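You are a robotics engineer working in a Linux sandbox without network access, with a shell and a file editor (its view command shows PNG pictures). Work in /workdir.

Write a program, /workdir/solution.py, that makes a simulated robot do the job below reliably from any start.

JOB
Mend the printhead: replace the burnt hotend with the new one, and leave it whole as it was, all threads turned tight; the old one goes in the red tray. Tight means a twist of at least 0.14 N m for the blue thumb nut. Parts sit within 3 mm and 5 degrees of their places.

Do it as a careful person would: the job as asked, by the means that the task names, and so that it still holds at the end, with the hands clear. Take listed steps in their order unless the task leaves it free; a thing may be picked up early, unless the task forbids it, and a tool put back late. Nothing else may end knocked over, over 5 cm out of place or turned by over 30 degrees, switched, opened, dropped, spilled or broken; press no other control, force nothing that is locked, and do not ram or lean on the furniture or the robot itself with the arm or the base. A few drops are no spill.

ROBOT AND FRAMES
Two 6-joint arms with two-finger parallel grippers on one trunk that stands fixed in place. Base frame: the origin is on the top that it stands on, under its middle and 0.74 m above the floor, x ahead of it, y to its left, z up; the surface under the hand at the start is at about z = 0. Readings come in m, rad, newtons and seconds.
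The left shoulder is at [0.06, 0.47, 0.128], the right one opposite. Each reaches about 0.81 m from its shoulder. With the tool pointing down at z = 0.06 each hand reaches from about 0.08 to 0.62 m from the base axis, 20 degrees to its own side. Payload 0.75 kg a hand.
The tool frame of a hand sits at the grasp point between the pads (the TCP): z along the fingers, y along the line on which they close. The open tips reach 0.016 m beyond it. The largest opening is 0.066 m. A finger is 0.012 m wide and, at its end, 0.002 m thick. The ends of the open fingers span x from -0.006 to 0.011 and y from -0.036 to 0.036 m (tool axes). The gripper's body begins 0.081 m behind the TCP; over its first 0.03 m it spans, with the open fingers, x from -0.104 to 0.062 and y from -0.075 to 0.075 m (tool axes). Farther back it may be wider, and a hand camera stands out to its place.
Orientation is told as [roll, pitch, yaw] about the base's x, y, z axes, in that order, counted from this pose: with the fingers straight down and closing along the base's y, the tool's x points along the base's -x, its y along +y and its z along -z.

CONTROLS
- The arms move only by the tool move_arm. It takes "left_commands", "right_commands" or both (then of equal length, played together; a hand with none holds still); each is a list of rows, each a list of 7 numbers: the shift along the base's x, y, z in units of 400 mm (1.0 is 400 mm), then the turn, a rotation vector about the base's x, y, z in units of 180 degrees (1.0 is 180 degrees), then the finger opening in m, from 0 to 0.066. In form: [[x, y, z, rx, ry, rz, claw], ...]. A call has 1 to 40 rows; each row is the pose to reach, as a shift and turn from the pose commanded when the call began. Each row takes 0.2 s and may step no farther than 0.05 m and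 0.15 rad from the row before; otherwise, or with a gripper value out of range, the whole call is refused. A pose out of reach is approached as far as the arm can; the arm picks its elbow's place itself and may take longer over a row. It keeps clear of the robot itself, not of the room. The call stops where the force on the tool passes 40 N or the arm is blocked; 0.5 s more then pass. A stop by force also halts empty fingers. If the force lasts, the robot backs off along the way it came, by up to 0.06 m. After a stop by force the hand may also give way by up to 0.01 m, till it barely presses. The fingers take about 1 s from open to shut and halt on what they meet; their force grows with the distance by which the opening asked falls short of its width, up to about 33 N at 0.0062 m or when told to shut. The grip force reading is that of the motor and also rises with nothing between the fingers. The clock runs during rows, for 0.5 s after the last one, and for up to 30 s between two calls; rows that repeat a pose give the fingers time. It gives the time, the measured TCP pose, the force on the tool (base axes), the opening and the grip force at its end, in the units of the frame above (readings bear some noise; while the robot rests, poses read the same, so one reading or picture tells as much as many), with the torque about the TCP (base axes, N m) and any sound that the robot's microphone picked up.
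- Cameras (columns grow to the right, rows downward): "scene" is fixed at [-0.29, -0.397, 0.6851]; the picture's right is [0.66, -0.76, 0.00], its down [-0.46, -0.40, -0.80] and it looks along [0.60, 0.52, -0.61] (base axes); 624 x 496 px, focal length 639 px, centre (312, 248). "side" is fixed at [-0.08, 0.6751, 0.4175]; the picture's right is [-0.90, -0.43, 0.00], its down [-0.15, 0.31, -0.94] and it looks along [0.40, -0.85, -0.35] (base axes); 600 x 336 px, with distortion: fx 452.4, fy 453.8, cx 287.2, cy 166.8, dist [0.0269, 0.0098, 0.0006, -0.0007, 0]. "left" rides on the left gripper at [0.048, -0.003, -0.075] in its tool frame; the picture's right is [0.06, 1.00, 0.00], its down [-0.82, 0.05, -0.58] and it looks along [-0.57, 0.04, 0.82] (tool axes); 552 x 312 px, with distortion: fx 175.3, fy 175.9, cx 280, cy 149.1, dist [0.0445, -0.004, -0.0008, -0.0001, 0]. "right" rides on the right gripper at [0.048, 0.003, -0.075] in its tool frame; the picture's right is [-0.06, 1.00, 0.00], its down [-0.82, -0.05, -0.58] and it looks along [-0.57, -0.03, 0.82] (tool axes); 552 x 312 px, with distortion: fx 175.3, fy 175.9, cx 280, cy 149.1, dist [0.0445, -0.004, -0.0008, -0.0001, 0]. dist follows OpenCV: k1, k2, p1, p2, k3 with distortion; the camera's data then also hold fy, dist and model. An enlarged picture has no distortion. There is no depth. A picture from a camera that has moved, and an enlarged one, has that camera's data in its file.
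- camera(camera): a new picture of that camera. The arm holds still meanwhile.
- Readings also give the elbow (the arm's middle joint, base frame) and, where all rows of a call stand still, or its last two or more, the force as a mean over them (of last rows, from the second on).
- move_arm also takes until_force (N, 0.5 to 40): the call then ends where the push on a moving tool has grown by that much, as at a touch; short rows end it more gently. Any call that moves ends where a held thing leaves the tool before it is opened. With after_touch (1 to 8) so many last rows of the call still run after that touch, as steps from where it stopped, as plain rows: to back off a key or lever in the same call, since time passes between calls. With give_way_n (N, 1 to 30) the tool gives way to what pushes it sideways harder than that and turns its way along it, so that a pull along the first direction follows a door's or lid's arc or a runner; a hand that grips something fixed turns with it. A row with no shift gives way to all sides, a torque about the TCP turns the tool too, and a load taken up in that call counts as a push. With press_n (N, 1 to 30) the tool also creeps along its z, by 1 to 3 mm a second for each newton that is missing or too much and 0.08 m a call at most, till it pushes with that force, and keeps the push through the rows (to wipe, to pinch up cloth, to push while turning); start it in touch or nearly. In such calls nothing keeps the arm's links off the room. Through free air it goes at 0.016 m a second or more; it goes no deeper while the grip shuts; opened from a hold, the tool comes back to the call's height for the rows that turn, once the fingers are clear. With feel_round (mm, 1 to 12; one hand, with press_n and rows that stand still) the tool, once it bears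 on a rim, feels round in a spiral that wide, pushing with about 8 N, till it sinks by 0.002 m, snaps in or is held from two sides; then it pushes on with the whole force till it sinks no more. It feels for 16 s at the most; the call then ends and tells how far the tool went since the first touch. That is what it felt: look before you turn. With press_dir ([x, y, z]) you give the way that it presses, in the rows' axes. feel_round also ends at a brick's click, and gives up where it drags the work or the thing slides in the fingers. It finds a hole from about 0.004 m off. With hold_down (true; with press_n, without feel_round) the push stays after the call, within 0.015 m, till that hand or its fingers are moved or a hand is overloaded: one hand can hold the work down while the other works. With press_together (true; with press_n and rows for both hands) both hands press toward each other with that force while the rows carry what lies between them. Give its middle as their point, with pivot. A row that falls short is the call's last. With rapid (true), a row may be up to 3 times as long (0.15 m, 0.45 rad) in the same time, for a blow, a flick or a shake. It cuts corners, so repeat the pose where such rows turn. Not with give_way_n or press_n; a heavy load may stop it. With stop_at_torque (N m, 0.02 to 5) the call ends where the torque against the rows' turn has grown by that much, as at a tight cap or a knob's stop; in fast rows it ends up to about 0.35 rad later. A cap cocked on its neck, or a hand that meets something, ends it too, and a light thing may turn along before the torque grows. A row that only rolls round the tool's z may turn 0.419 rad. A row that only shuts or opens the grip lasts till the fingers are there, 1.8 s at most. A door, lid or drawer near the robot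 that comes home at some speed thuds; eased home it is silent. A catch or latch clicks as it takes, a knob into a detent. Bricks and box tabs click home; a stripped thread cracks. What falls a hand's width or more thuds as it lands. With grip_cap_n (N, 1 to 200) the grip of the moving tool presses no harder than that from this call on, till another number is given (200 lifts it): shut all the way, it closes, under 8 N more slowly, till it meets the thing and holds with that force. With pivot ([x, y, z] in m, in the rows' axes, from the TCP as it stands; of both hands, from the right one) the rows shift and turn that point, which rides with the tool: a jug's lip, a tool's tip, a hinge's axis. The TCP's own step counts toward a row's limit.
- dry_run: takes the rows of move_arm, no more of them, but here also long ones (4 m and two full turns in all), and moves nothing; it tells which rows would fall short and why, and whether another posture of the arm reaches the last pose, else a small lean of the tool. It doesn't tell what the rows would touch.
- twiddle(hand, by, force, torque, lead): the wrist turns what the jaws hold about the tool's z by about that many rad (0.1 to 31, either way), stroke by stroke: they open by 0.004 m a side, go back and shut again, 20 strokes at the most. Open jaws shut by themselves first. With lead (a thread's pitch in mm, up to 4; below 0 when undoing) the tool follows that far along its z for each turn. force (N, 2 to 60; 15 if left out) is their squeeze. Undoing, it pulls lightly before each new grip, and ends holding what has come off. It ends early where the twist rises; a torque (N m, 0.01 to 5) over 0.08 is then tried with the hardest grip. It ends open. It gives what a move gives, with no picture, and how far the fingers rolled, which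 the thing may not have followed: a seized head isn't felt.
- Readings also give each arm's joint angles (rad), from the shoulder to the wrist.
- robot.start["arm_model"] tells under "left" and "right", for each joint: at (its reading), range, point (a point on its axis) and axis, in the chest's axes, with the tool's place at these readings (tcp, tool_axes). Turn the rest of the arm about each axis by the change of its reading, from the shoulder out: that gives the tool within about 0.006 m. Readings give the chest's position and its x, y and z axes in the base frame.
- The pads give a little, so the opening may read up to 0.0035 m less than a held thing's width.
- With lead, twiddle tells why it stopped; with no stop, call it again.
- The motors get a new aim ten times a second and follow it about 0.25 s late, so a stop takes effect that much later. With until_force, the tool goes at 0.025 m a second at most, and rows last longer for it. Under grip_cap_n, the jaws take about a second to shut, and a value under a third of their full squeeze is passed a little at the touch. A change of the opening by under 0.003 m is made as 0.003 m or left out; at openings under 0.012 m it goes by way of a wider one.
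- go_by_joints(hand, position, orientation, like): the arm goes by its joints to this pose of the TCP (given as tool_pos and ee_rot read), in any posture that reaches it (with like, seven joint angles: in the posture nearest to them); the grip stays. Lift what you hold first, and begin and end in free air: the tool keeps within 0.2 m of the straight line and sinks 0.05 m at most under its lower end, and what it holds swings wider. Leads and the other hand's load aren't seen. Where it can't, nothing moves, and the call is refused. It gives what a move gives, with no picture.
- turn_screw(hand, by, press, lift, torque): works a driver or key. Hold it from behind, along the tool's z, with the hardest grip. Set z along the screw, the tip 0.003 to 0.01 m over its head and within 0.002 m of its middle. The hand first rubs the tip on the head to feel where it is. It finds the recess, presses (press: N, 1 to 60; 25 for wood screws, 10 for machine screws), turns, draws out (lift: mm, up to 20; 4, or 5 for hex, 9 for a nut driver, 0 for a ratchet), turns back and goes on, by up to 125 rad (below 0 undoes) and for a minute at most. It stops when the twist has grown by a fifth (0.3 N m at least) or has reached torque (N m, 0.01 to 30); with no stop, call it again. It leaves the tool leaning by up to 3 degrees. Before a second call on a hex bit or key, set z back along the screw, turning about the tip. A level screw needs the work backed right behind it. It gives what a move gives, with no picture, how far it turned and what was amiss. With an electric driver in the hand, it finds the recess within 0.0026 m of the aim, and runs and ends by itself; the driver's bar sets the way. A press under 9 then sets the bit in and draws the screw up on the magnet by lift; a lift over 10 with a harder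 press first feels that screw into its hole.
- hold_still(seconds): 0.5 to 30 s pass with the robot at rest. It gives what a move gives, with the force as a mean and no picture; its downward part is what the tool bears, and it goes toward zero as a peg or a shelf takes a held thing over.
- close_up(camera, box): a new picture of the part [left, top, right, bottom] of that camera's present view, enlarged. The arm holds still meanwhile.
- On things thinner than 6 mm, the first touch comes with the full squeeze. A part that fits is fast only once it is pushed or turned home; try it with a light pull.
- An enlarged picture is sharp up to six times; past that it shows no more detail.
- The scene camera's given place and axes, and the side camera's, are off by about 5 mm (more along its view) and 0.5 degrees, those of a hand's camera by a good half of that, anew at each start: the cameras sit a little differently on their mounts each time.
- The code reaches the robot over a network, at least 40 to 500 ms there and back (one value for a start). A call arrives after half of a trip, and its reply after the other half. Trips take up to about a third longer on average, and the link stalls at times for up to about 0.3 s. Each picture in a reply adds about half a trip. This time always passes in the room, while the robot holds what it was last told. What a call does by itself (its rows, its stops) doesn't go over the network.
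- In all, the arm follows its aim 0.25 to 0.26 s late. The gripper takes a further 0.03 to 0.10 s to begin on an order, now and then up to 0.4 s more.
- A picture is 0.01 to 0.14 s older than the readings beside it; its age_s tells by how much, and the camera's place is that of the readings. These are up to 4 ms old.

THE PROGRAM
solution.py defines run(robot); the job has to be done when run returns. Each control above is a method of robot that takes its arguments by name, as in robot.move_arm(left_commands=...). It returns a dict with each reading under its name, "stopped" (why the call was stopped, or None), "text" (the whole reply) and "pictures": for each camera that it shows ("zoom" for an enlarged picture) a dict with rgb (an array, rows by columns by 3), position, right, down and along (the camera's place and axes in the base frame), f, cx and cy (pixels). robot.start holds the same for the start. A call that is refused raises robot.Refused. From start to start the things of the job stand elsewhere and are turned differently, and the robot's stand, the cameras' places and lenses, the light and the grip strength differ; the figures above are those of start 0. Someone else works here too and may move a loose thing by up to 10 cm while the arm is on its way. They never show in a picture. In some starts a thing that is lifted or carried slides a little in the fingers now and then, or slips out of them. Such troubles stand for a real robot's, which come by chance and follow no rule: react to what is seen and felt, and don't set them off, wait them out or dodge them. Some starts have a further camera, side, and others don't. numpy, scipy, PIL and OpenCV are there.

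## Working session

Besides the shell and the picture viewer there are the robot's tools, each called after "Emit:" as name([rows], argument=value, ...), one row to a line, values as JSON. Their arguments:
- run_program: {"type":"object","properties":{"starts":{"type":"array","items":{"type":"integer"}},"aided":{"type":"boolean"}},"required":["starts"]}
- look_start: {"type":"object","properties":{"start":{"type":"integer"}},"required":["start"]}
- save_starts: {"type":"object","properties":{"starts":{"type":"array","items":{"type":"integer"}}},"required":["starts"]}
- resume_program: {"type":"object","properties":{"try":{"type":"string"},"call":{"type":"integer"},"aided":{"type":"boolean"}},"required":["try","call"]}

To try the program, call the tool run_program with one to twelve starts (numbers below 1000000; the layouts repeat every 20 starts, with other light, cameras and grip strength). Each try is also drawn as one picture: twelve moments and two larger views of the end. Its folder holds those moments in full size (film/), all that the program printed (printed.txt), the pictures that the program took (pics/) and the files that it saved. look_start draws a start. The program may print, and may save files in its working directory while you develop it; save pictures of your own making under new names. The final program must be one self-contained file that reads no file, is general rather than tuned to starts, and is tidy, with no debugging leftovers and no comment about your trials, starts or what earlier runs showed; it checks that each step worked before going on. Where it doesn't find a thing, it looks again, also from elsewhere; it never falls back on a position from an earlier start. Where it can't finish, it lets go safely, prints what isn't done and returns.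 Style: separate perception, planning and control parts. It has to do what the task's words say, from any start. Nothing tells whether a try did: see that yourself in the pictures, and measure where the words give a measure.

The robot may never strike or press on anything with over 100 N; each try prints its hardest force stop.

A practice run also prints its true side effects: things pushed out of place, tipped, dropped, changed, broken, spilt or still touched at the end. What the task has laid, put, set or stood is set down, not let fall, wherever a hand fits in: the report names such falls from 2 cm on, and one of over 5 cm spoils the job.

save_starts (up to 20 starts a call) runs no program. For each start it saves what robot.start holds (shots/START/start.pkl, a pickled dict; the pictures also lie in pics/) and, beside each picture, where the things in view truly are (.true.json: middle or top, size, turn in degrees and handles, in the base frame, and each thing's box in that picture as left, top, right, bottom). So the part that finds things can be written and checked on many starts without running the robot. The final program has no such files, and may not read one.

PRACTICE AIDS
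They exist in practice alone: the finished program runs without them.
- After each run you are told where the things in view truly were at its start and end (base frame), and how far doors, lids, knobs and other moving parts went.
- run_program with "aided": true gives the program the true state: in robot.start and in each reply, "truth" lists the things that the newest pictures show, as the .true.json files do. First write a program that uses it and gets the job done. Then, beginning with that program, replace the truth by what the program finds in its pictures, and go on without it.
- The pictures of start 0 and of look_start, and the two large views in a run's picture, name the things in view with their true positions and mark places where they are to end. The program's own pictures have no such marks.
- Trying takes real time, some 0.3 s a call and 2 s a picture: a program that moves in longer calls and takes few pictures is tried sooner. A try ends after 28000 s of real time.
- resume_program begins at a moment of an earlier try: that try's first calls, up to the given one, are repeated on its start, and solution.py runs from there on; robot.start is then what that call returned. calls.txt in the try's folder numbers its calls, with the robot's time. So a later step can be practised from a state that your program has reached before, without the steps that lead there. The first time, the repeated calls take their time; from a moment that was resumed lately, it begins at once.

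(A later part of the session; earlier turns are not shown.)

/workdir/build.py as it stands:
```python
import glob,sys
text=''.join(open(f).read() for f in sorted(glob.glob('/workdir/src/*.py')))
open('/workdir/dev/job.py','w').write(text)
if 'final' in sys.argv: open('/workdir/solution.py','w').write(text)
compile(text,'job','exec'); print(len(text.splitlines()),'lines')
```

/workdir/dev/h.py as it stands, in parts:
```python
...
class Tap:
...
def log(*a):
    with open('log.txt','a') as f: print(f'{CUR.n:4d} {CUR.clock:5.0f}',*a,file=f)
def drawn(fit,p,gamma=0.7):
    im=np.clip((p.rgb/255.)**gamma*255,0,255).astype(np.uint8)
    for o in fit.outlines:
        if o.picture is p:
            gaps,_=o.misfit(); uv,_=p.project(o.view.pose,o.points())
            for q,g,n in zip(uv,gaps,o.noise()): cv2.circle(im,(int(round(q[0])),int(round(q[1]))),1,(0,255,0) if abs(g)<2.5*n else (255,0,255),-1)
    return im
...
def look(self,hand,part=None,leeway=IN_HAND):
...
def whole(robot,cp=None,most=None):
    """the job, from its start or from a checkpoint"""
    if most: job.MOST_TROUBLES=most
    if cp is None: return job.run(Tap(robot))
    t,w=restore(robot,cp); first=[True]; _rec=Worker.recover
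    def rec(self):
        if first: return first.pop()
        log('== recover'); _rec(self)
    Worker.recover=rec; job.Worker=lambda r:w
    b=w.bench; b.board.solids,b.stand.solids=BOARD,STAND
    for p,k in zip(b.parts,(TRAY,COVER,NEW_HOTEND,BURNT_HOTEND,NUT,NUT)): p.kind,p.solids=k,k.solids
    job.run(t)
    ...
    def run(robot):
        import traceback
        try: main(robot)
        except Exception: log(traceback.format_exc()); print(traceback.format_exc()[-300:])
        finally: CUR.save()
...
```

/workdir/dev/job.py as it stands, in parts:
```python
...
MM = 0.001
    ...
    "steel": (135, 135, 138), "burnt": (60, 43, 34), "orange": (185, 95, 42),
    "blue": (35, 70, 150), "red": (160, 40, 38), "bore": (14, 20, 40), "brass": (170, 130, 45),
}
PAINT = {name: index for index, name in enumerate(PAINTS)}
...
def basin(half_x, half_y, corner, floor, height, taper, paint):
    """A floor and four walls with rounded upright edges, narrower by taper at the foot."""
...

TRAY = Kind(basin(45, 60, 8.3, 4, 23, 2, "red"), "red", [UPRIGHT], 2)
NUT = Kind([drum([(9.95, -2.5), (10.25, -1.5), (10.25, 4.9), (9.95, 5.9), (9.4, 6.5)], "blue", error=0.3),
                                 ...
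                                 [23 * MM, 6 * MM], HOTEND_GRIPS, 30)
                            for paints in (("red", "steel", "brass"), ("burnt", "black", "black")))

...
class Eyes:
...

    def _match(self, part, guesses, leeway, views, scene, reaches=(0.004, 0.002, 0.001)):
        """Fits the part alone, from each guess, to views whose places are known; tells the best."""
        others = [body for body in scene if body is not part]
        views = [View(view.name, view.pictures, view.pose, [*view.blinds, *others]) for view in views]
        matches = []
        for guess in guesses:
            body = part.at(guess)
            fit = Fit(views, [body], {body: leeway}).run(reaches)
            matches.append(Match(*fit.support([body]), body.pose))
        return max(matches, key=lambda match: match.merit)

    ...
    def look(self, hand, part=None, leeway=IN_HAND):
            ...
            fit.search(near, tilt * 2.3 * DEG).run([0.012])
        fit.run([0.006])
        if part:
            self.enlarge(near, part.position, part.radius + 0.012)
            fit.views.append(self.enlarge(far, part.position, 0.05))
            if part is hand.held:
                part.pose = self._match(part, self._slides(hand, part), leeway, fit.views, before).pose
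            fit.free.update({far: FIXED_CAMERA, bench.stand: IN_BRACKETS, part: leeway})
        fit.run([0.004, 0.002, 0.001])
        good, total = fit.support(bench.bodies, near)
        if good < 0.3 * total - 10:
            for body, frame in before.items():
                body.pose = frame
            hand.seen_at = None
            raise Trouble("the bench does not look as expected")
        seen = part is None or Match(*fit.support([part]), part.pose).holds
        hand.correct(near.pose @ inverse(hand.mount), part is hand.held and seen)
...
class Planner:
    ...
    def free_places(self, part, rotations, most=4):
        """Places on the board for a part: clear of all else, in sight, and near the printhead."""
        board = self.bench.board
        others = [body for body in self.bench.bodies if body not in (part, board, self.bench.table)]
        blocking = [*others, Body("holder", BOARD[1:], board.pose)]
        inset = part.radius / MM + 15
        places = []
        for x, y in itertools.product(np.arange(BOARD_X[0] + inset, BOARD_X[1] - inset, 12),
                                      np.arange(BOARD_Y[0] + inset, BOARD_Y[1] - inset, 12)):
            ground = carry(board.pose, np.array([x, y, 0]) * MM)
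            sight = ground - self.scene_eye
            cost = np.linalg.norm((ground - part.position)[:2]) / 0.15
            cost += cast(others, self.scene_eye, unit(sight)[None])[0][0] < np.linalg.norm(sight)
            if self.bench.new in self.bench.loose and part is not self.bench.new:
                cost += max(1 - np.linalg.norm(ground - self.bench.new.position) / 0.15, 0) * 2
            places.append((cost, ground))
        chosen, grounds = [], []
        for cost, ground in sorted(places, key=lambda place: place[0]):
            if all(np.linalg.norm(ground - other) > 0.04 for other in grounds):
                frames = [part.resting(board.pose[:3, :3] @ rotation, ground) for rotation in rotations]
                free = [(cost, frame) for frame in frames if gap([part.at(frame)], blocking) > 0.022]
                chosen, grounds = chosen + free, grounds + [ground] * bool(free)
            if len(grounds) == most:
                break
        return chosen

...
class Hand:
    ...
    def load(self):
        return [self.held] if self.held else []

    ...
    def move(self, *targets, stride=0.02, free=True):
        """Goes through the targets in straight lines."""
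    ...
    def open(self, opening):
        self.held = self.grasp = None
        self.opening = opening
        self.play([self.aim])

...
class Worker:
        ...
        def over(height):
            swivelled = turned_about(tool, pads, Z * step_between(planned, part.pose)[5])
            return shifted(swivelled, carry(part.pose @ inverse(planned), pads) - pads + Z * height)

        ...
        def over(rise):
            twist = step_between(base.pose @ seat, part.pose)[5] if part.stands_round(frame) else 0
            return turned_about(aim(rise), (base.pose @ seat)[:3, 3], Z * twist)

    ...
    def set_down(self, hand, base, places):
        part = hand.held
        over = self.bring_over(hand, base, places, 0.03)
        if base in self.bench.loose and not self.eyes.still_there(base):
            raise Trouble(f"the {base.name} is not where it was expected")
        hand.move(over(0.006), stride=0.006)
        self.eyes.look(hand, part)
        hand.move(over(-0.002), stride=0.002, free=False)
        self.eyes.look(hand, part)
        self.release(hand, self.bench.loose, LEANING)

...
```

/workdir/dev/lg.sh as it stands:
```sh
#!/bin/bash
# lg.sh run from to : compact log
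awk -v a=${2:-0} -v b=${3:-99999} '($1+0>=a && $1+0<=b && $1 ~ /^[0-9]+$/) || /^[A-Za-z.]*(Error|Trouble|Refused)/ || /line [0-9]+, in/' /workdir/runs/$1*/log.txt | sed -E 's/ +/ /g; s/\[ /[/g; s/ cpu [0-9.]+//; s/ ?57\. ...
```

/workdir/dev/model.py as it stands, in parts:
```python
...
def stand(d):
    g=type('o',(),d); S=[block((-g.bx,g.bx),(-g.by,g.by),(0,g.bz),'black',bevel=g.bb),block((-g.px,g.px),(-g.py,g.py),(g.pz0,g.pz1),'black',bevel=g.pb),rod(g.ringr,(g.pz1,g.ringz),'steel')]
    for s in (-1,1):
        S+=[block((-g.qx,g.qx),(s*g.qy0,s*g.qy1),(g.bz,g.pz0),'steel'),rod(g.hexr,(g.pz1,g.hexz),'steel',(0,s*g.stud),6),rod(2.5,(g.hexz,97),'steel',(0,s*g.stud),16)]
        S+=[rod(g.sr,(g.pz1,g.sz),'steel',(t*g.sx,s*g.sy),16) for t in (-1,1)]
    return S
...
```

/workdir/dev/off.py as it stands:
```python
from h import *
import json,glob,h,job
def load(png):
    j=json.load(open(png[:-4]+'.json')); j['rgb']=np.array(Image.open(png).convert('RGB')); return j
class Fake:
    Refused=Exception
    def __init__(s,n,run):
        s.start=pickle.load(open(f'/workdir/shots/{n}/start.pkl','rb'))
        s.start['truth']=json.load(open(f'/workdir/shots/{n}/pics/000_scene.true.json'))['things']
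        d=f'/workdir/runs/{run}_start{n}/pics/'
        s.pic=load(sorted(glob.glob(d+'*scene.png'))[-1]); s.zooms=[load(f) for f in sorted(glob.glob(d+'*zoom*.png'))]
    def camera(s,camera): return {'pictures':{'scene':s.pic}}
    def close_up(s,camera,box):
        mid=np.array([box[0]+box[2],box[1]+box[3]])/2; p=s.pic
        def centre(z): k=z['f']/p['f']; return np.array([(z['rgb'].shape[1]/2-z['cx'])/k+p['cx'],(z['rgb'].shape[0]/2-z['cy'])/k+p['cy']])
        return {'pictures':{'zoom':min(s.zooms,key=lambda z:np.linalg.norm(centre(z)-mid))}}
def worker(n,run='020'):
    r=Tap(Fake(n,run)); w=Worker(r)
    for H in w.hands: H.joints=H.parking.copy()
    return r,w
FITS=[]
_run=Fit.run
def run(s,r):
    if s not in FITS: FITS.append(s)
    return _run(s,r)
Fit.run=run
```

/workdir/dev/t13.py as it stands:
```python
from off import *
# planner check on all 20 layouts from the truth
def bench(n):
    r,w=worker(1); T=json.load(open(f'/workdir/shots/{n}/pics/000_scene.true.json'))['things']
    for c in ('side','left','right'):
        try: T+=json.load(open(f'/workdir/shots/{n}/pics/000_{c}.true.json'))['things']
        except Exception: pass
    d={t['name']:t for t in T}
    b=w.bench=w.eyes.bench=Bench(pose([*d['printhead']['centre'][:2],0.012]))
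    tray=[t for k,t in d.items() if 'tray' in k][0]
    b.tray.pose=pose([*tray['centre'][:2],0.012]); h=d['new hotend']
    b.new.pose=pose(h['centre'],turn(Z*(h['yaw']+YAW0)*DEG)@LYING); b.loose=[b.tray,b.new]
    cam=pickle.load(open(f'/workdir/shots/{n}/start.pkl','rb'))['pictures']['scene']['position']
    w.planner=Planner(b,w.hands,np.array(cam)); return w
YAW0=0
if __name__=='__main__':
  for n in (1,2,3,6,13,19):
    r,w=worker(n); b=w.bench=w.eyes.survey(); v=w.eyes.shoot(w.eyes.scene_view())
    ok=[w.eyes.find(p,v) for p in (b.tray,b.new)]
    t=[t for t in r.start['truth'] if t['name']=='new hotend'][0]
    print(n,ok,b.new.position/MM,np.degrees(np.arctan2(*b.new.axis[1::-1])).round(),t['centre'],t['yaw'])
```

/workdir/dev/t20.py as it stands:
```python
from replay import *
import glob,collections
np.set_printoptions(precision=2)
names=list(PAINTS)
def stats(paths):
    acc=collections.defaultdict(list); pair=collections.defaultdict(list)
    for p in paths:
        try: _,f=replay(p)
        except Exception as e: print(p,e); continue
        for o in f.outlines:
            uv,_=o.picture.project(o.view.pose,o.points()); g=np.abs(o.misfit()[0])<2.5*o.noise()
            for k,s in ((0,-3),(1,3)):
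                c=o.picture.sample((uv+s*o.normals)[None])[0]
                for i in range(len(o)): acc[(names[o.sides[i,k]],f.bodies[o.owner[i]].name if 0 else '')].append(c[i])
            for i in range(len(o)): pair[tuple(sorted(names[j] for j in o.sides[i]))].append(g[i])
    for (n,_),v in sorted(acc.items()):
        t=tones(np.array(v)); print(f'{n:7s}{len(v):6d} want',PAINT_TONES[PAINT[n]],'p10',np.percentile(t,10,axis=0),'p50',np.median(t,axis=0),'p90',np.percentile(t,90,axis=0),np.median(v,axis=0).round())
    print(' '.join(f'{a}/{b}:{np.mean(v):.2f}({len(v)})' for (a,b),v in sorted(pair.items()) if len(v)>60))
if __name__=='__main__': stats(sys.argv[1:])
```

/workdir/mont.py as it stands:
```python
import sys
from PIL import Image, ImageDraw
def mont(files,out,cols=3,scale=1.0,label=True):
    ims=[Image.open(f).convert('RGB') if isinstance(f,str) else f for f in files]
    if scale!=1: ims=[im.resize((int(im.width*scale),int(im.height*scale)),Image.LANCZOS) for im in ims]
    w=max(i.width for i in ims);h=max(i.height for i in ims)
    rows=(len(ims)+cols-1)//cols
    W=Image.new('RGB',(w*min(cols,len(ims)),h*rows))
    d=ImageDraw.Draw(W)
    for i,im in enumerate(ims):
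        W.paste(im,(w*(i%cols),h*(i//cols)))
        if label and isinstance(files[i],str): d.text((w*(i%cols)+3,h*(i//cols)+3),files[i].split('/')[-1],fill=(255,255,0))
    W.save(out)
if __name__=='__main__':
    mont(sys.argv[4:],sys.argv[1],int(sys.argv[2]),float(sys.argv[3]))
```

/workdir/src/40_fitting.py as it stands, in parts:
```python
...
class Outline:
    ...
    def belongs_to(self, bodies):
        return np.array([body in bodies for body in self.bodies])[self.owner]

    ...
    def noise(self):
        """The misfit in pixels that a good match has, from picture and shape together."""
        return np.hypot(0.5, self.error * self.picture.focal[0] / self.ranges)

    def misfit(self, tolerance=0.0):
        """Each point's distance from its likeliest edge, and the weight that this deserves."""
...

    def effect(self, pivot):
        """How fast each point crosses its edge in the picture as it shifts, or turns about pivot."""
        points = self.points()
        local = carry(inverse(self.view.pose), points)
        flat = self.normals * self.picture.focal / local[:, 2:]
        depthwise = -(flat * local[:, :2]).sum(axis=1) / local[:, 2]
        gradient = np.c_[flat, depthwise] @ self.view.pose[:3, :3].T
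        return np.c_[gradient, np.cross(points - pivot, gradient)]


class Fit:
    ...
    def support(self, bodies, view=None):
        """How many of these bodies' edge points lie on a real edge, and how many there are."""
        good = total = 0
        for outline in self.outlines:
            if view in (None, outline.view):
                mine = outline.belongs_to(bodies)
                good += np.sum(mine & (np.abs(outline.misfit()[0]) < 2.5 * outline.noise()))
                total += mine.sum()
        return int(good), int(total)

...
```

View /workdir/view/r0303.jpg

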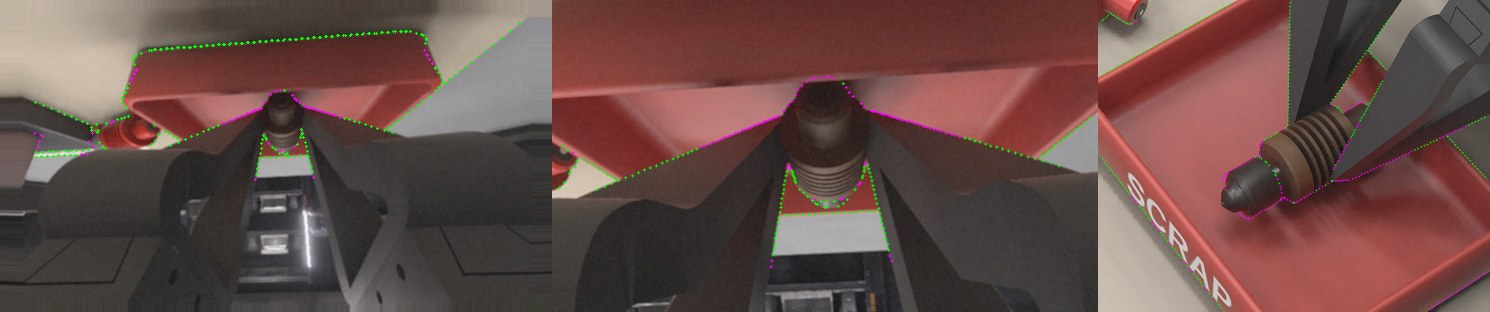

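```bash
cd /workdir; python3 - <<'EOF'
import sys; sys.path.insert(0,'dev'); from ed import *
sub('40','''                mine = outline.belongs_to(bodies)
                good += np.sum(mine & (np.abs(outline.misfit()[0]) < 2.5 * outline.noise()))''','''                mine = outline.belongs_to(bodies)
                good += np.sum(mine & outline.on_edge())''')
sub('40','''    def effect(self, pivot):''','''    def on_edge(self):
        return np.abs(self.misfit()[0]) < 2 * self.noise() + 0.5 * MM * self.picture.focal[0] / self.ranges

    def effect(self, pivot):''')
sub('50','reaches=(0.004, 0.002, 0.001)','reaches=(0.004, 0.0025, 0.0015)')
sub('50','fit.run([0.004, 0.002, 0.001])','fit.run([0.004, 0.0025, 0.0015])')
sub('80','''        hand.move(over(0.006), stride=0.006)
        self.eyes.look(hand, part)
        hand.move(over(-0.002), stride=0.002, free=False)
        self.eyes.look(hand, part)
''','''        for height, stride in ((0.006, 0.006), (-0.002, 0.002)):
            hand.move(over(height), stride=stride, free=height > 0)
            with contextlib.suppress(Trouble):
                self.eyes.look(hand, part)
''')
sub('dev/h.py','''            for q,g,n in zip(uv,gaps,o.noise()): cv2.circle(im,(int(round(q[0])),int(round(q[1]))),1,(0,255,0) if abs(g)<2.5*n else (255,0,255),-1)''','''            for q,g in zip(uv,o.on_edge()): cv2.circle(im,(int(round(q[0])),int(round(q[1]))),1,(0,255,0) if g else (255,0,255),-1)''')
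sub('dev/t20.py','np.abs(o.misfit()[0])<2.5*o.noise()','o.on_edge()')
EOF
python3 build.py; cd dev; python3 replay.py ../runs/026_start0/looks/03[0-2]*.pkl ../runs/026_start2/looks/03[01]*.pkl; cd ..; for s in 6 11; do echo S$s; n=$(grep "== scrap" runs/026_start$s/log.txt | head -1 | awk '{print $1}'); dev/lg.sh 026_start$s $n $((n+40)); done; grep -h "== put\|gone\|find" runs/026_start11/log.txt | cut -c1-120
```

```text
1843 lines
026_start0/0301 (306, 313) corr 2.5 | burnt hotend [(44, 75), (47, 48)] [0.9 1.5 99.1] z[0.6 0.8 57.3] T[1 2 99] y-90 t1 0.7s 
026_start0/0306 (183, 193) corr 4.4 | burnt hotend [(73, 82), (94, 111)] [-12.1 -203.2 66.5] z[57.3 0.5 0.9] T[-11 -203 66] y171 t89 1.0s 
026_start0/0312 (59, 70) corr 0.7 | burnt hotend [(45, 81), (51, 103)] [-16.6 -205.3 21.2] z[57.3 0. 0.3] T[-15 -205 21] y104 t90 0.8s 
026_start0/0316 (50, 58) corr 0.5 | burnt hotend [(33, 62), (47, 103)] [-17.3 -205.3 14.7] z[57.3 0.1 -0.5] T[-16 -205 15] y72 t90 0.7s 
026_start0/0320 (115, 118) corr 8.4 | burnt hotend [(74, 78), (0, 0)] [-58.4 -419.7 223.6] z[-47.1 -1.8 32.6] T[-54 -413 223] y-2 t55 0.6s 
026_start2/0303 (42, 49) corr 1.4 | burnt hotend [(43, 73), (29, 106)] [-14.6 -206.3 19.5] z[57.3 -0.4 -0.1] T[-14 -206 20] y84 t91 0.7s 
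026_start2/0307 (51, 72) corr 27.5 | burnt hotend [(74, 79), (0, 0)] [-8.9 -472.6 246.1] z[-45.7 1.3 34.5] T[-8 -467 238] y-13 t54 0.6s 
026_start2/0318 (137, 140) corr 21.0 | burnt hotend [(72, 78), (62, 105)] [-31.9 -204.1 46.6] z[57.3 0. 1. ] T[-31 -204 47] y92 t90 0.9s 
S6
 253 312 l (206/235) corr 0.2 | fan cover [(333/392)/(167/180)] at [55.5 173.6 14.2] z[0.2 0.4] T[54 173 15] y0 t0 tool [-4.4 0. 37.3] w65.9
 253 312 == scrap burnt hotend
 259 321 <reach> right burnt hotend lean 55 wrist az -90 cam up open 36
 263 334 r (383/446) corr 1.4 | burnt hotend [(50/66)/(14/15)] at [-0.1 0.1 62.4] z[0. 0.] T[0 0 62] y-90 t0 tool [-36.2 -5.2 38.5] w36.7
 267 336 r (415/484) corr 0.7 | burnt hotend [(68/80)/(39/40)] at [0.1 0.1 62.5] z[0. -0.] T[0 0 62] y-90 t0 tool [-8.1 -3.2 18.7] w36.7
 274 343 r (361/381) corr 0.9 | burnt hotend [(49/80)/(41/55)] at [-2. -2.5 95. ] z[1.2 0.7] T[-2 -2 95] y-90 t1 tool [-4.5 -0.1 15. ] w20.5
 279 354 r (149/202) corr 6.4 | burnt hotend [(67/85)/(41/92)] at [-17.1 -212.2 64.9] z[49.5 -28.9 1.4] T[-17 -211 65] y105 t89 tool [-4.6 0. 15.3] w20.5
 285 359 TROUBLE the burnt hotend is not where it was expected
 285 359 r (76/100) corr 1.2 | burnt hotend [(15/77)/(12/92)] at [-15.1 -205. 20.2] z[49.4 -29. -0. ] T[-14 -204 20] y30 t90 tool [-5.1 0.9 14.7] w20.5
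 289 367 r (80/132) corr 12.5 | burnt hotend [(77/81)/(0/0)] at [-68.3 -421.3 235.7] z[-46.6 0.4 33.3] T[-65 -421 232] y-1 t55 tool [-4.1 -0.1 14.5] w20.5
S11
 294 460 l (267/303) corr 0.5 | fan cover [(341/379)/(83/137)] at [55.6 160.6 14.2] z[-0. 0.1] T[55 161 15] y-90 t0 tool [0.5 1.4 41.5] w65.9
 294 460 == scrap burnt hotend
 300 467 <reach> right burnt hotend lean 45 wrist az -75 cam down open 36
 303 484 r (114/155) corr 3.6 w45.0
 307 492 r (463/520) corr 2.2 | burnt hotend [(38/68)/(60/63)] at [-0. -0. 62.9] z[0. 0.] T[0 0 62] y-90 t0 tool [39.4 -1.3 48.5] w36.0
 311 497 r (336/410) corr 0.3 | burnt hotend [(50/78)/(61/63)] at [0. -0. 62.7] z[0. -0.] T[0 0 62] y-90 t0 tool [15.1 0.9 21.7] w36.0
 317 504 r (319/364) corr 1.7 | burnt hotend [(68/113)/(66/83)] at [-1. -2. 93.2] z[0.4 1.4] T[-1 -1 93] y-90 t1 tool [10.4 -0. 17.1] w20.3
 321 516 r (89/93) corr 4.1 | burnt hotend [(29/127)/(56/83)] at [-17.9 -203.9 64.5] z[-0.2 -57.3 0.5] T[-18 -202 65] y2 t90 tool [9.6 0.2 17.3] w20.3
 327 523 TROUBLE the burnt hotend is not where it was expected
 327 523 r (69/69) corr 2.6 | burnt hotend [(0/131)/(24/80)] at [-15.8 -206.1 21.8] z[0.5 -57.3 0.1] T[-17 -203 24] y-1 t91 tool [7.2 1.3 17.6] w20.3
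 331 532 r (12/70) corr 10.1 | burnt hotend [(120/128)/(10/74)] at [-26.3 -483. 219.8] z[38.1 -0.9 42.8] T[-26 -482 219] y155 t45 tool [10.6 -0. 17.2] w20.3
   4     4 == put_aside thumb nut
   6     4 <find> tray scene True [ 215.5 -132.9   12. ] [ 0.  -0.  57.3] cpu 0.5
   6     4 <find_seated> new hotend False cpu 0.0
   8     4 <find> new hotend scene True [72.3 81.1 10.9] [-57.3   0.8   0. ] cpu 0.3
 127   194 == put_aside thumb nut
 145   226 == put_aside thumb nut
 257   399 == put_aside fan cover
```

```bash
cd /workdir/dev; python3 replay.py -o ../runs/026_start11/looks/032[17].pkl ../runs/026_start2/looks/0303.pkl; cd ..; dev/lg.sh 026_start11 120 150; python3 mont.py view/a.png 1 1 view/r0321.jpg view/r0327.jpg view/r0303.jpg
```

```text
026_start11/0321 (65, 65) corr 4.1 | burnt hotend [(88, 129), (75, 82)] [-18.2 -203.3 65.3] z[-0.2 -57.3 0.5] T[-18 -202 65] y2 t90 0.6s 
026_start11/0327 (67, 67) corr 2.5 | burnt hotend [(38, 127), (56, 81)] [-17. -204.5 23.8] z[0.5 -57.3 -0.4] T[-17 -203 24] y-1 t91 0.6s 
026_start2/0303 (42, 49) corr 1.4 | burnt hotend [(43, 73), (29, 106)] [-14.6 -206.3 19.5] z[57.3 -0.4 -0.1] T[-14 -206 20] y84 t91 0.8s 
 120 194 l (93/161) corr 6.8 | nut [(45/63)/(0/0)] at [-12.1 330.7 230.7] z[-1. 0.4] T[-13 329 232] y4 t2 tool [2.4 0.1 15.1] w19.5
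 127 194 == put_aside nut
 131 210 l (113/149) corr 4.1 | nut [(84/95)/(0/0)] at [-70.5 268.5 61.4] z[-1.8 1.] T[-70 268 59] y-56 t2 tool [2.8 -0. 13.9] w19.5
 136 217 l (107/147) corr 1.7 | nut [(89/95)/(0/0)] at [-66.2 268.2 10.6] z[-0.3 0.5] T[-66 268 10] y-56 t4 tool [2.2 0. 14.8] w19.5
 140 221 l (100/131) corr 0.6 | nut [(82/93)/(0/0)] at [-66.7 268.9 7.5] z[-2.1 3.5] T[-67 268 7] y-56 t0 tool [2.9 -0. 13. ] w19.5
 145 226 l (130/172) corr 0.7 | nut [(104/128)/(0/0)] at [-66.6 268.9 7.9] z[-2. 3.4] T[-67 268 7] y-56 t0 tool [1.3 -0.3 45.4] w33.4
 145 226 == put_aside nut
 149 232 <reach> left nut lean 0 wrist az 140 cam up open 34
```

View /workdir/view/a.png

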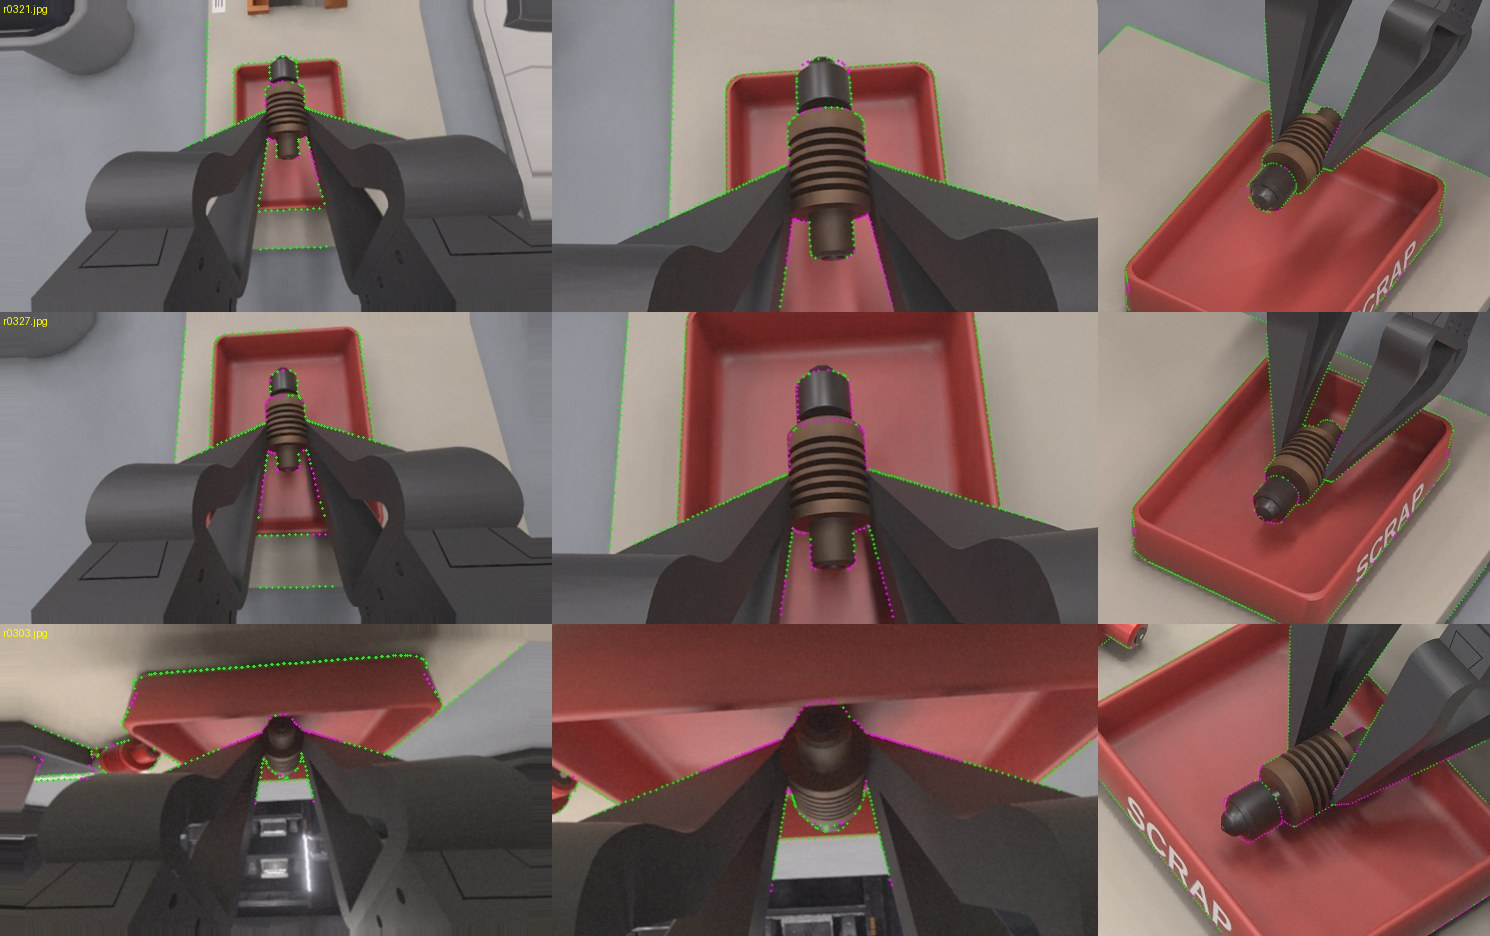

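```bash
cd /workdir; python3 - <<'EOF'
import sys; sys.path.insert(0,'dev'); from ed import *
sub('20','''"bore": (14, 20, 40), "brass": (170, 130, 45),
''','''"tray": (165, 66, 62), "bore": (14, 20, 40),
''')
sub('30','basin(45, 60, 8.3, 4, 23, 2, "red"), "red"','basin(45, 60, 8.3, 4, 23, 2, "tray"), "tray"')
sub('30','("red", "steel", "brass")','("red", "steel", "orange")')
sub('60','cost = np.linalg.norm((ground - part.position)[:2]) / 0.15','cost = np.linalg.norm((ground - 0.3 * part.position - 0.7 * self.bench.stand.position)[:2]) / 0.15')
EOF
python3 build.py; cd dev; python3 replay.py ../runs/026_start11/looks/032[17].pkl ../runs/026_start2/looks/0303.pkl ../runs/026_start0/looks/031[26].pkl; python3 t13.py | cut -c1-150; cd ..; dev/lg.sh 026_start11 95 119
```

```text
1843 lines
026_start11/0321 (65, 65) corr 4.1 | burnt hotend [(105, 130), (75, 83)] [-18.2 -203.3 65.3] z[-0.2 -57.3 0.5] T[-18 -202 65] y2 t90 0.6s 
026_start11/0327 (68, 68) corr 2.5 | burnt hotend [(90, 129), (52, 81)] [-17.2 -204. 24.4] z[0.6 -57.3 -0.3] T[-17 -203 24] y-1 t91 0.6s 
026_start2/0303 (42, 49) corr 1.5 | burnt hotend [(52, 74), (49, 106)] [-14.7 -206.2 19.4] z[57.3 -0.4 -0.4] T[-14 -206 20] y84 t91 0.7s 
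026_start0/0312 (59, 70) corr 0.7 | burnt hotend [(51, 78), (56, 102)] [-16.6 -205.3 21.2] z[57.3 0. 0.1] T[-15 -205 21] y104 t90 0.7s 
026_start0/0316 (50, 58) corr 0.5 | burnt hotend [(49, 62), (54, 103)] [-17.4 -205.3 14.7] z[57.3 0.1 -0.5] T[-16 -205 15] y72 t90 0.8s 
1 [True, True] [280.  -44.8  22.9] 28.0 [0.272, -0.044, 0.023] 119.0
2 [True, True] [203.5 -32.6  22.9] -75.0 [0.207, -0.023, 0.025] 17.0
3 [True, True] [183.1 145.4  22.9] 30.0 [0.18, 0.147, 0.023] 121.0
6 [True, True] [240.3 217.4  22.9] 175.0 [0.24, 0.217, 0.025] -98.0
13 [True, True] [ 35.3 242.1  10.9] -101.0 [0.028, 0.231, 0.011] -10.0
19 [True, True] [102.2 106.9  10.9] 125.0 [0.104, 0.117, 0.011] 36.0
 98 149 l (239/283) corr 0.2 | nut [(84/95)/(44/48)] at [0.3 -37.7 102.8] z[-0.2 -0.3] T[0 -38 103] y106 t3 tool [2.3 -0. 15.1] w19.5
 102 153 l (248/286) corr 0.5 | nut [(86/95)/(44/47)] at [0.1 -37.4 106.8] z[-0.2 -0.3] T[0 -38 107] y106 t2 tool [2.3 -0. 15.2] w19.5
 106 157 l (244/301) corr 0.1 | nut [(58/89)/(46/47)] at [-0.1 -37.2 126.1] z[0.1 0.6] T[0 -38 126] y106 t2 tool [2.2 0.1 14.9] w19.5
 111 176 l (49/128) corr 2.1 | nut [(76/92)/(22/33)] at [88.3 -30.7 56.2] z[0.4 -0.4] T[88 -31 56] y169 t2 tool [2.4 -0. 15.1] w19.5
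 116 182 TROUBLE the does not as expected
 116 182 l (29/111) corr 0.0 | nut [(77/93)/(28/39)] at [88.6 -31.5 12.2] z[0.1 0.] T[89 -32 12] y169 t2 tool [2.4 -0. 15.1] w19.5
```

```bash
cd /workdir/dev; python3 replay.py -o ../runs/026_start11/looks/011[16].pkl; cd ..; python3 mont.py view/a.png 1 1 view/r0116.jpg
```

```text
026_start11/0111 (96, 105) corr 1.8 | thumb nut [(90, 93), (30, 33)] [88.1 -30.3 56.6] z[0. -0.2 57.3] T[88 -31 56] y169 t2 0.5s 
026_start11/0116 (72, 94) corr 1.2 | thumb nut [(91, 94), (24, 34)] [89.1 -31.5 11.4] z[1. 0.1 57.3] T[89 -32 12] y169 t2 0.8s 
```

View /workdir/view/a.png

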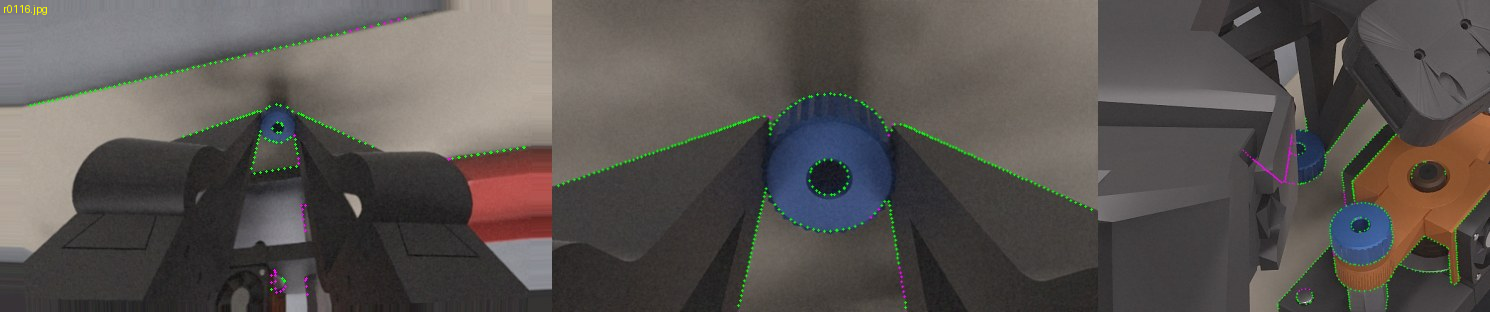

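```bash
cd /workdir; python3 - <<'EOF'
import sys; sys.path.insert(0,'dev'); from ed import *
sub('dev/h.py',"    if cp is None: return job.run(Tap(robot))",'''    if robot.start['clock']>0:
        import glob
        mine=lambda r:(round(r['clock'],1),tuple(np.round(r['left_tool_pos'],3)),tuple(np.round(r['right_tool_pos'],3)))
        for f in sorted(glob.glob('/workdir/runs/*/log.pkl'))[::-1]:
            d=os.path.dirname(f); ns={int(c.split('cp_')[-1][:-4]) for c in glob.glob(d+'/cp_[0-9]*.pkl')}
            hits=[x[0] for x in (pickle.load(open(f,'rb')) if ns else []) if x[0] in ns and 'clock' in x[3] and abs(x[3]['clock']-robot.start['clock'])<0.6 and np.allclose(x[3]['left_tool_pos'],robot.start['left_tool_pos'],atol=.002) and np.allclose(x[3]['right_tool_pos'],robot.start['right_tool_pos'],atol=.002)]
            if hits: cp=f'{d}/cp_{hits[0]}.pkl'; break
        assert cp,'no checkpoint'
    if cp is None: return job.run(Tap(robot))''')
EOF
```

```text
(no output)
```

Emit:
run_program(starts=[0,2,6,11], aided=true)

```text
start 0: the program ran to its end; ended at 904 s after 729 calls; force stops 0; side effects: none; picture: runs/027_start0/film.png
truly, at the start (base frame, m): new hotend middle [0.201, 0.133, 0.023], turned 171.0 degrees; orange fan cover middle [0.285, 0.02, 0.087], turned -90.0 degrees; blue thumb nut middle [0.285, 0.058, 0.108], turned -90.0 degrees; blue thumb nut middle [0.285, -0.018, 0.108], turned -90.0 degrees; burnt hotend middle [0.285, 0.02, 0.074], turned -90.0 degrees; head scrap top [0.27, -0.185, 0.016], turned -90.0 degrees; red tray middle [0.27, -0.185, 0.024], turned -90.0 degrees; printhead middle [0.285, 0.02, 0.06], turned -90.0 degrees; printhead kit board middle [0.3, 0.02, 0.019], turned -90.0 degrees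; leaflet middle [0.583, -0.059, 0.133], turned -101.0 degrees; blue cloth middle [0.314, 0.465, 0.023], its own corners [[0.237, 0.489, 0.001], [0.244, 0.376, 0.007], [0.391, 0.499, 0.001], [0.298, 0.526, 0.018]], 21% lying open
truly, at the end (base frame, m): new hotend middle [0.286, 0.02, 0.074], turned -147.0 degrees; orange fan cover middle [0.286, 0.02, 0.088], turned -90.0 degrees; blue thumb nut middle [0.373, 0.024, 0.019], turned 90.0 degrees; blue thumb nut middle [0.285, -0.018, 0.108], turned 117.0 degrees; burnt hotend middle [0.27, -0.191, 0.027], turned -90.0 degrees; head scrap top [0.27, -0.185, 0.016], turned -90.0 degrees; blue cloth middle [0.314, 0.465, 0.023], its own corners [[0.237, 0.489, 0.001], [0.244, 0.376, 0.007], [0.391, 0.499, 0.001], [0.298, 0.526, 0.018]], 21% lying open; red tray middle [0.27, -0.185, 0.024], turned -90.0 degrees; printhead middle [0.285, 0.02, 0.06], turned -90.0 degrees
Trouble: the burnt hotend is not where it was expected.
Trouble: the new hotend is not where it was expected.
Trouble: the new hotend catches on its way in.
Trouble: neither hand can move the thumb nut.
Not done: screw a thumb nut tight

start 2: the program ran to its end; ended at 1027 s after 754 calls; force stops 0; side effects: none; picture: runs/027_start2/film.png
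truly, at the start (base frame, m): new hotend middle [0.207, -0.023, 0.025], turned 17.0 degrees; orange fan cover middle [0.235, 0.07, 0.087], turned -90.0 degrees; blue thumb nut middle [0.235, 0.108, 0.108], turned -90.0 degrees; blue thumb nut middle [0.235, 0.032, 0.108], turned -90.0 degrees; burnt hotend middle [0.235, 0.07, 0.074], turned -90.0 degrees; head scrap top [0.22, -0.135, 0.016], turned -90.0 degrees; printhead middle [0.235, 0.07, 0.06], turned -90.0 degrees; printhead kit board middle [0.25, 0.07, 0.019], turned -90.0 degrees; leaflet middle [0.52, 0.005, 0.133], turned -77.0 degrees; red tray middle [0.22, -0.135, 0.024], turned -90.0 degrees; blue cloth middle [0.264, 0.515, 0.023], its own corners [[0.187, 0.538, 0.001], [0.194, 0.426, 0.007], [0.341, 0.549, 0.001], [0.248, 0.576, 0.018]], 21% lying open
truly, at the end (base frame, m): new hotend middle [0.235, 0.07, 0.074], turned -168.0 degrees; orange fan cover middle [0.235, 0.07, 0.087], turned -90.0 degrees; blue thumb nut middle [0.235, 0.032, 0.108], turned 101.0 degrees; blue thumb nut middle [0.235, 0.108, 0.108], turned -114.0 degrees; burnt hotend middle [0.219, -0.14, 0.027], turned -90.0 degrees; head scrap top [0.22, -0.135, 0.016], turned -90.0 degrees; blue cloth middle [0.264, 0.515, 0.023], its own corners [[0.187, 0.538, 0.001], [0.194, 0.426, 0.007], [0.341, 0.549, 0.001], [0.248, 0.576, 0.018]], 21% lying open; red tray middle [0.22, -0.135, 0.024], turned -90.0 degrees; printhead middle [0.235, 0.07, 0.06], turned -90.0 degrees; printhead kit board middle [0.25, 0.07, 0.019], turned -90.0 degrees
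Trouble: the burnt hotend is not where it was expected.
The hotend is replaced, the cover is on and both nuts are tight.

start 6: the program ran to its end; ended at 946 s after 849 calls; force stops 0; side effects: none; picture: runs/027_start6/film.png
truly, at the start (base frame, m): new hotend middle [0.24, 0.217, 0.025], turned -98.0 degrees; orange fan cover middle [0.285, 0.02, 0.087], turned -90.0 degrees; blue thumb nut middle [0.285, 0.058, 0.108], turned -90.0 degrees; blue thumb nut middle [0.285, -0.018, 0.108], turned -90.0 degrees; burnt hotend middle [0.285, 0.02, 0.074], turned -90.0 degrees; head scrap top [0.27, -0.185, 0.016], turned -90.0 degrees; red tray middle [0.27, -0.185, 0.024], turned -90.0 degrees; printhead middle [0.285, 0.02, 0.06], turned -90.0 degrees; printhead kit board middle [0.3, 0.02, 0.019], turned -90.0 degrees; leaflet middle [0.576, -0.108, 0.133], turned -99.0 degrees; blue cloth middle [0.314, 0.465, 0.023], its own corners [[0.237, 0.488, 0.001], [0.244, 0.376, 0.007], [0.391, 0.499, 0.001], [0.298, 0.526, 0.018]], 21% lying open
truly, at the end (base frame, m): new hotend middle [0.285, 0.019, 0.074], turned -98.0 degrees; orange fan cover middle [0.285, 0.02, 0.087], turned -90.0 degrees; blue thumb nut middle [0.285, 0.058, 0.108], turned 102.0 degrees; blue thumb nut middle [0.285, -0.018, 0.108], turned 153.0 degrees; burnt hotend middle [0.266, -0.189, 0.027], turned -120.0 degrees; head scrap top [0.27, -0.185, 0.016], turned -90.0 degrees; blue cloth middle [0.314, 0.465, 0.023], its own corners [[0.237, 0.488, 0.001], [0.244, 0.376, 0.007], [0.391, 0.499, 0.001], [0.298, 0.526, 0.018]], 21% lying open; red tray middle [0.27, -0.185, 0.024], turned -90.0 degrees; printhead middle [0.285, 0.02, 0.06], turned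 -90.0 degrees
Trouble: the burnt hotend is not where it was expected.
Trouble: the burnt hotend is not where it was expected.
Trouble: the new hotend is not where it was expected.
The hotend is replaced, the cover is on and both nuts are tight.

start 11: the program ran to its end; ended at 675 s after 414 calls; force stops 0; side effects: none; picture: runs/027_start11/film.png
truly, at the start (base frame, m): new hotend middle [0.076, 0.078, 0.011], turned 89.0 degrees; orange fan cover middle [0.235, 0.07, 0.087], turned -90.0 degrees; blue thumb nut middle [0.235, 0.108, 0.108], turned -90.0 degrees; blue thumb nut middle [0.235, 0.032, 0.108], turned -90.0 degrees; burnt hotend middle [0.235, 0.07, 0.074], turned -90.0 degrees; head scrap top [0.22, -0.135, 0.016], turned -90.0 degrees; leaflet middle [0.515, -0.02, 0.133], turned -90.0 degrees; red tray middle [0.22, -0.135, 0.024], turned -90.0 degrees; printhead middle [0.235, 0.07, 0.06], turned -90.0 degrees; printhead kit board middle [0.25, 0.07, 0.019], turned -90.0 degrees; blue cloth middle [0.264, 0.515, 0.023], its own corners [[0.187, 0.539, 0.001], [0.194, 0.426, 0.007], [0.341, 0.549, 0.001], [0.248, 0.576, 0.018]], 21% lying open
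truly, at the end (base frame, m): new hotend middle [0.308, -0.098, 0.023], turned -180.0 degrees; orange fan cover middle [0.288, 0.232, 0.027], turned -90.0 degrees; blue thumb nut middle [0.24, 0.184, 0.019], turned -77.0 degrees; blue thumb nut middle [0.325, 0.063, 0.019], turned 171.0 degrees; burnt hotend middle [0.218, -0.134, 0.027], turned 1.0 degrees; head scrap top [0.22, -0.135, 0.016], turned -90.0 degrees; blue cloth middle [0.264, 0.515, 0.023], its own corners [[0.187, 0.539, 0.001], [0.194, 0.426, 0.007], [0.341, 0.549, 0.001], [0.248, 0.576, 0.018]], 21% lying open; red tray middle [0.22, -0.135, 0.024], turned -90.0 degrees; printhead middle [0.235, 0.07, 0.06], turned -90.0 degrees; printhead kit board middle [0.25, 0.07, 0.019], turned -90.0 degrees
Trouble: the new hotend is not where it was expected.
Trouble: the new hotend is not where it was expected.
Trouble: the new hotend is not where it was expected.
Trouble: the new hotend is not where it was expected.
Not done: fit the new hotend; fit the fan cover; screw a thumb nut tight; screw a thumb nut tight
```

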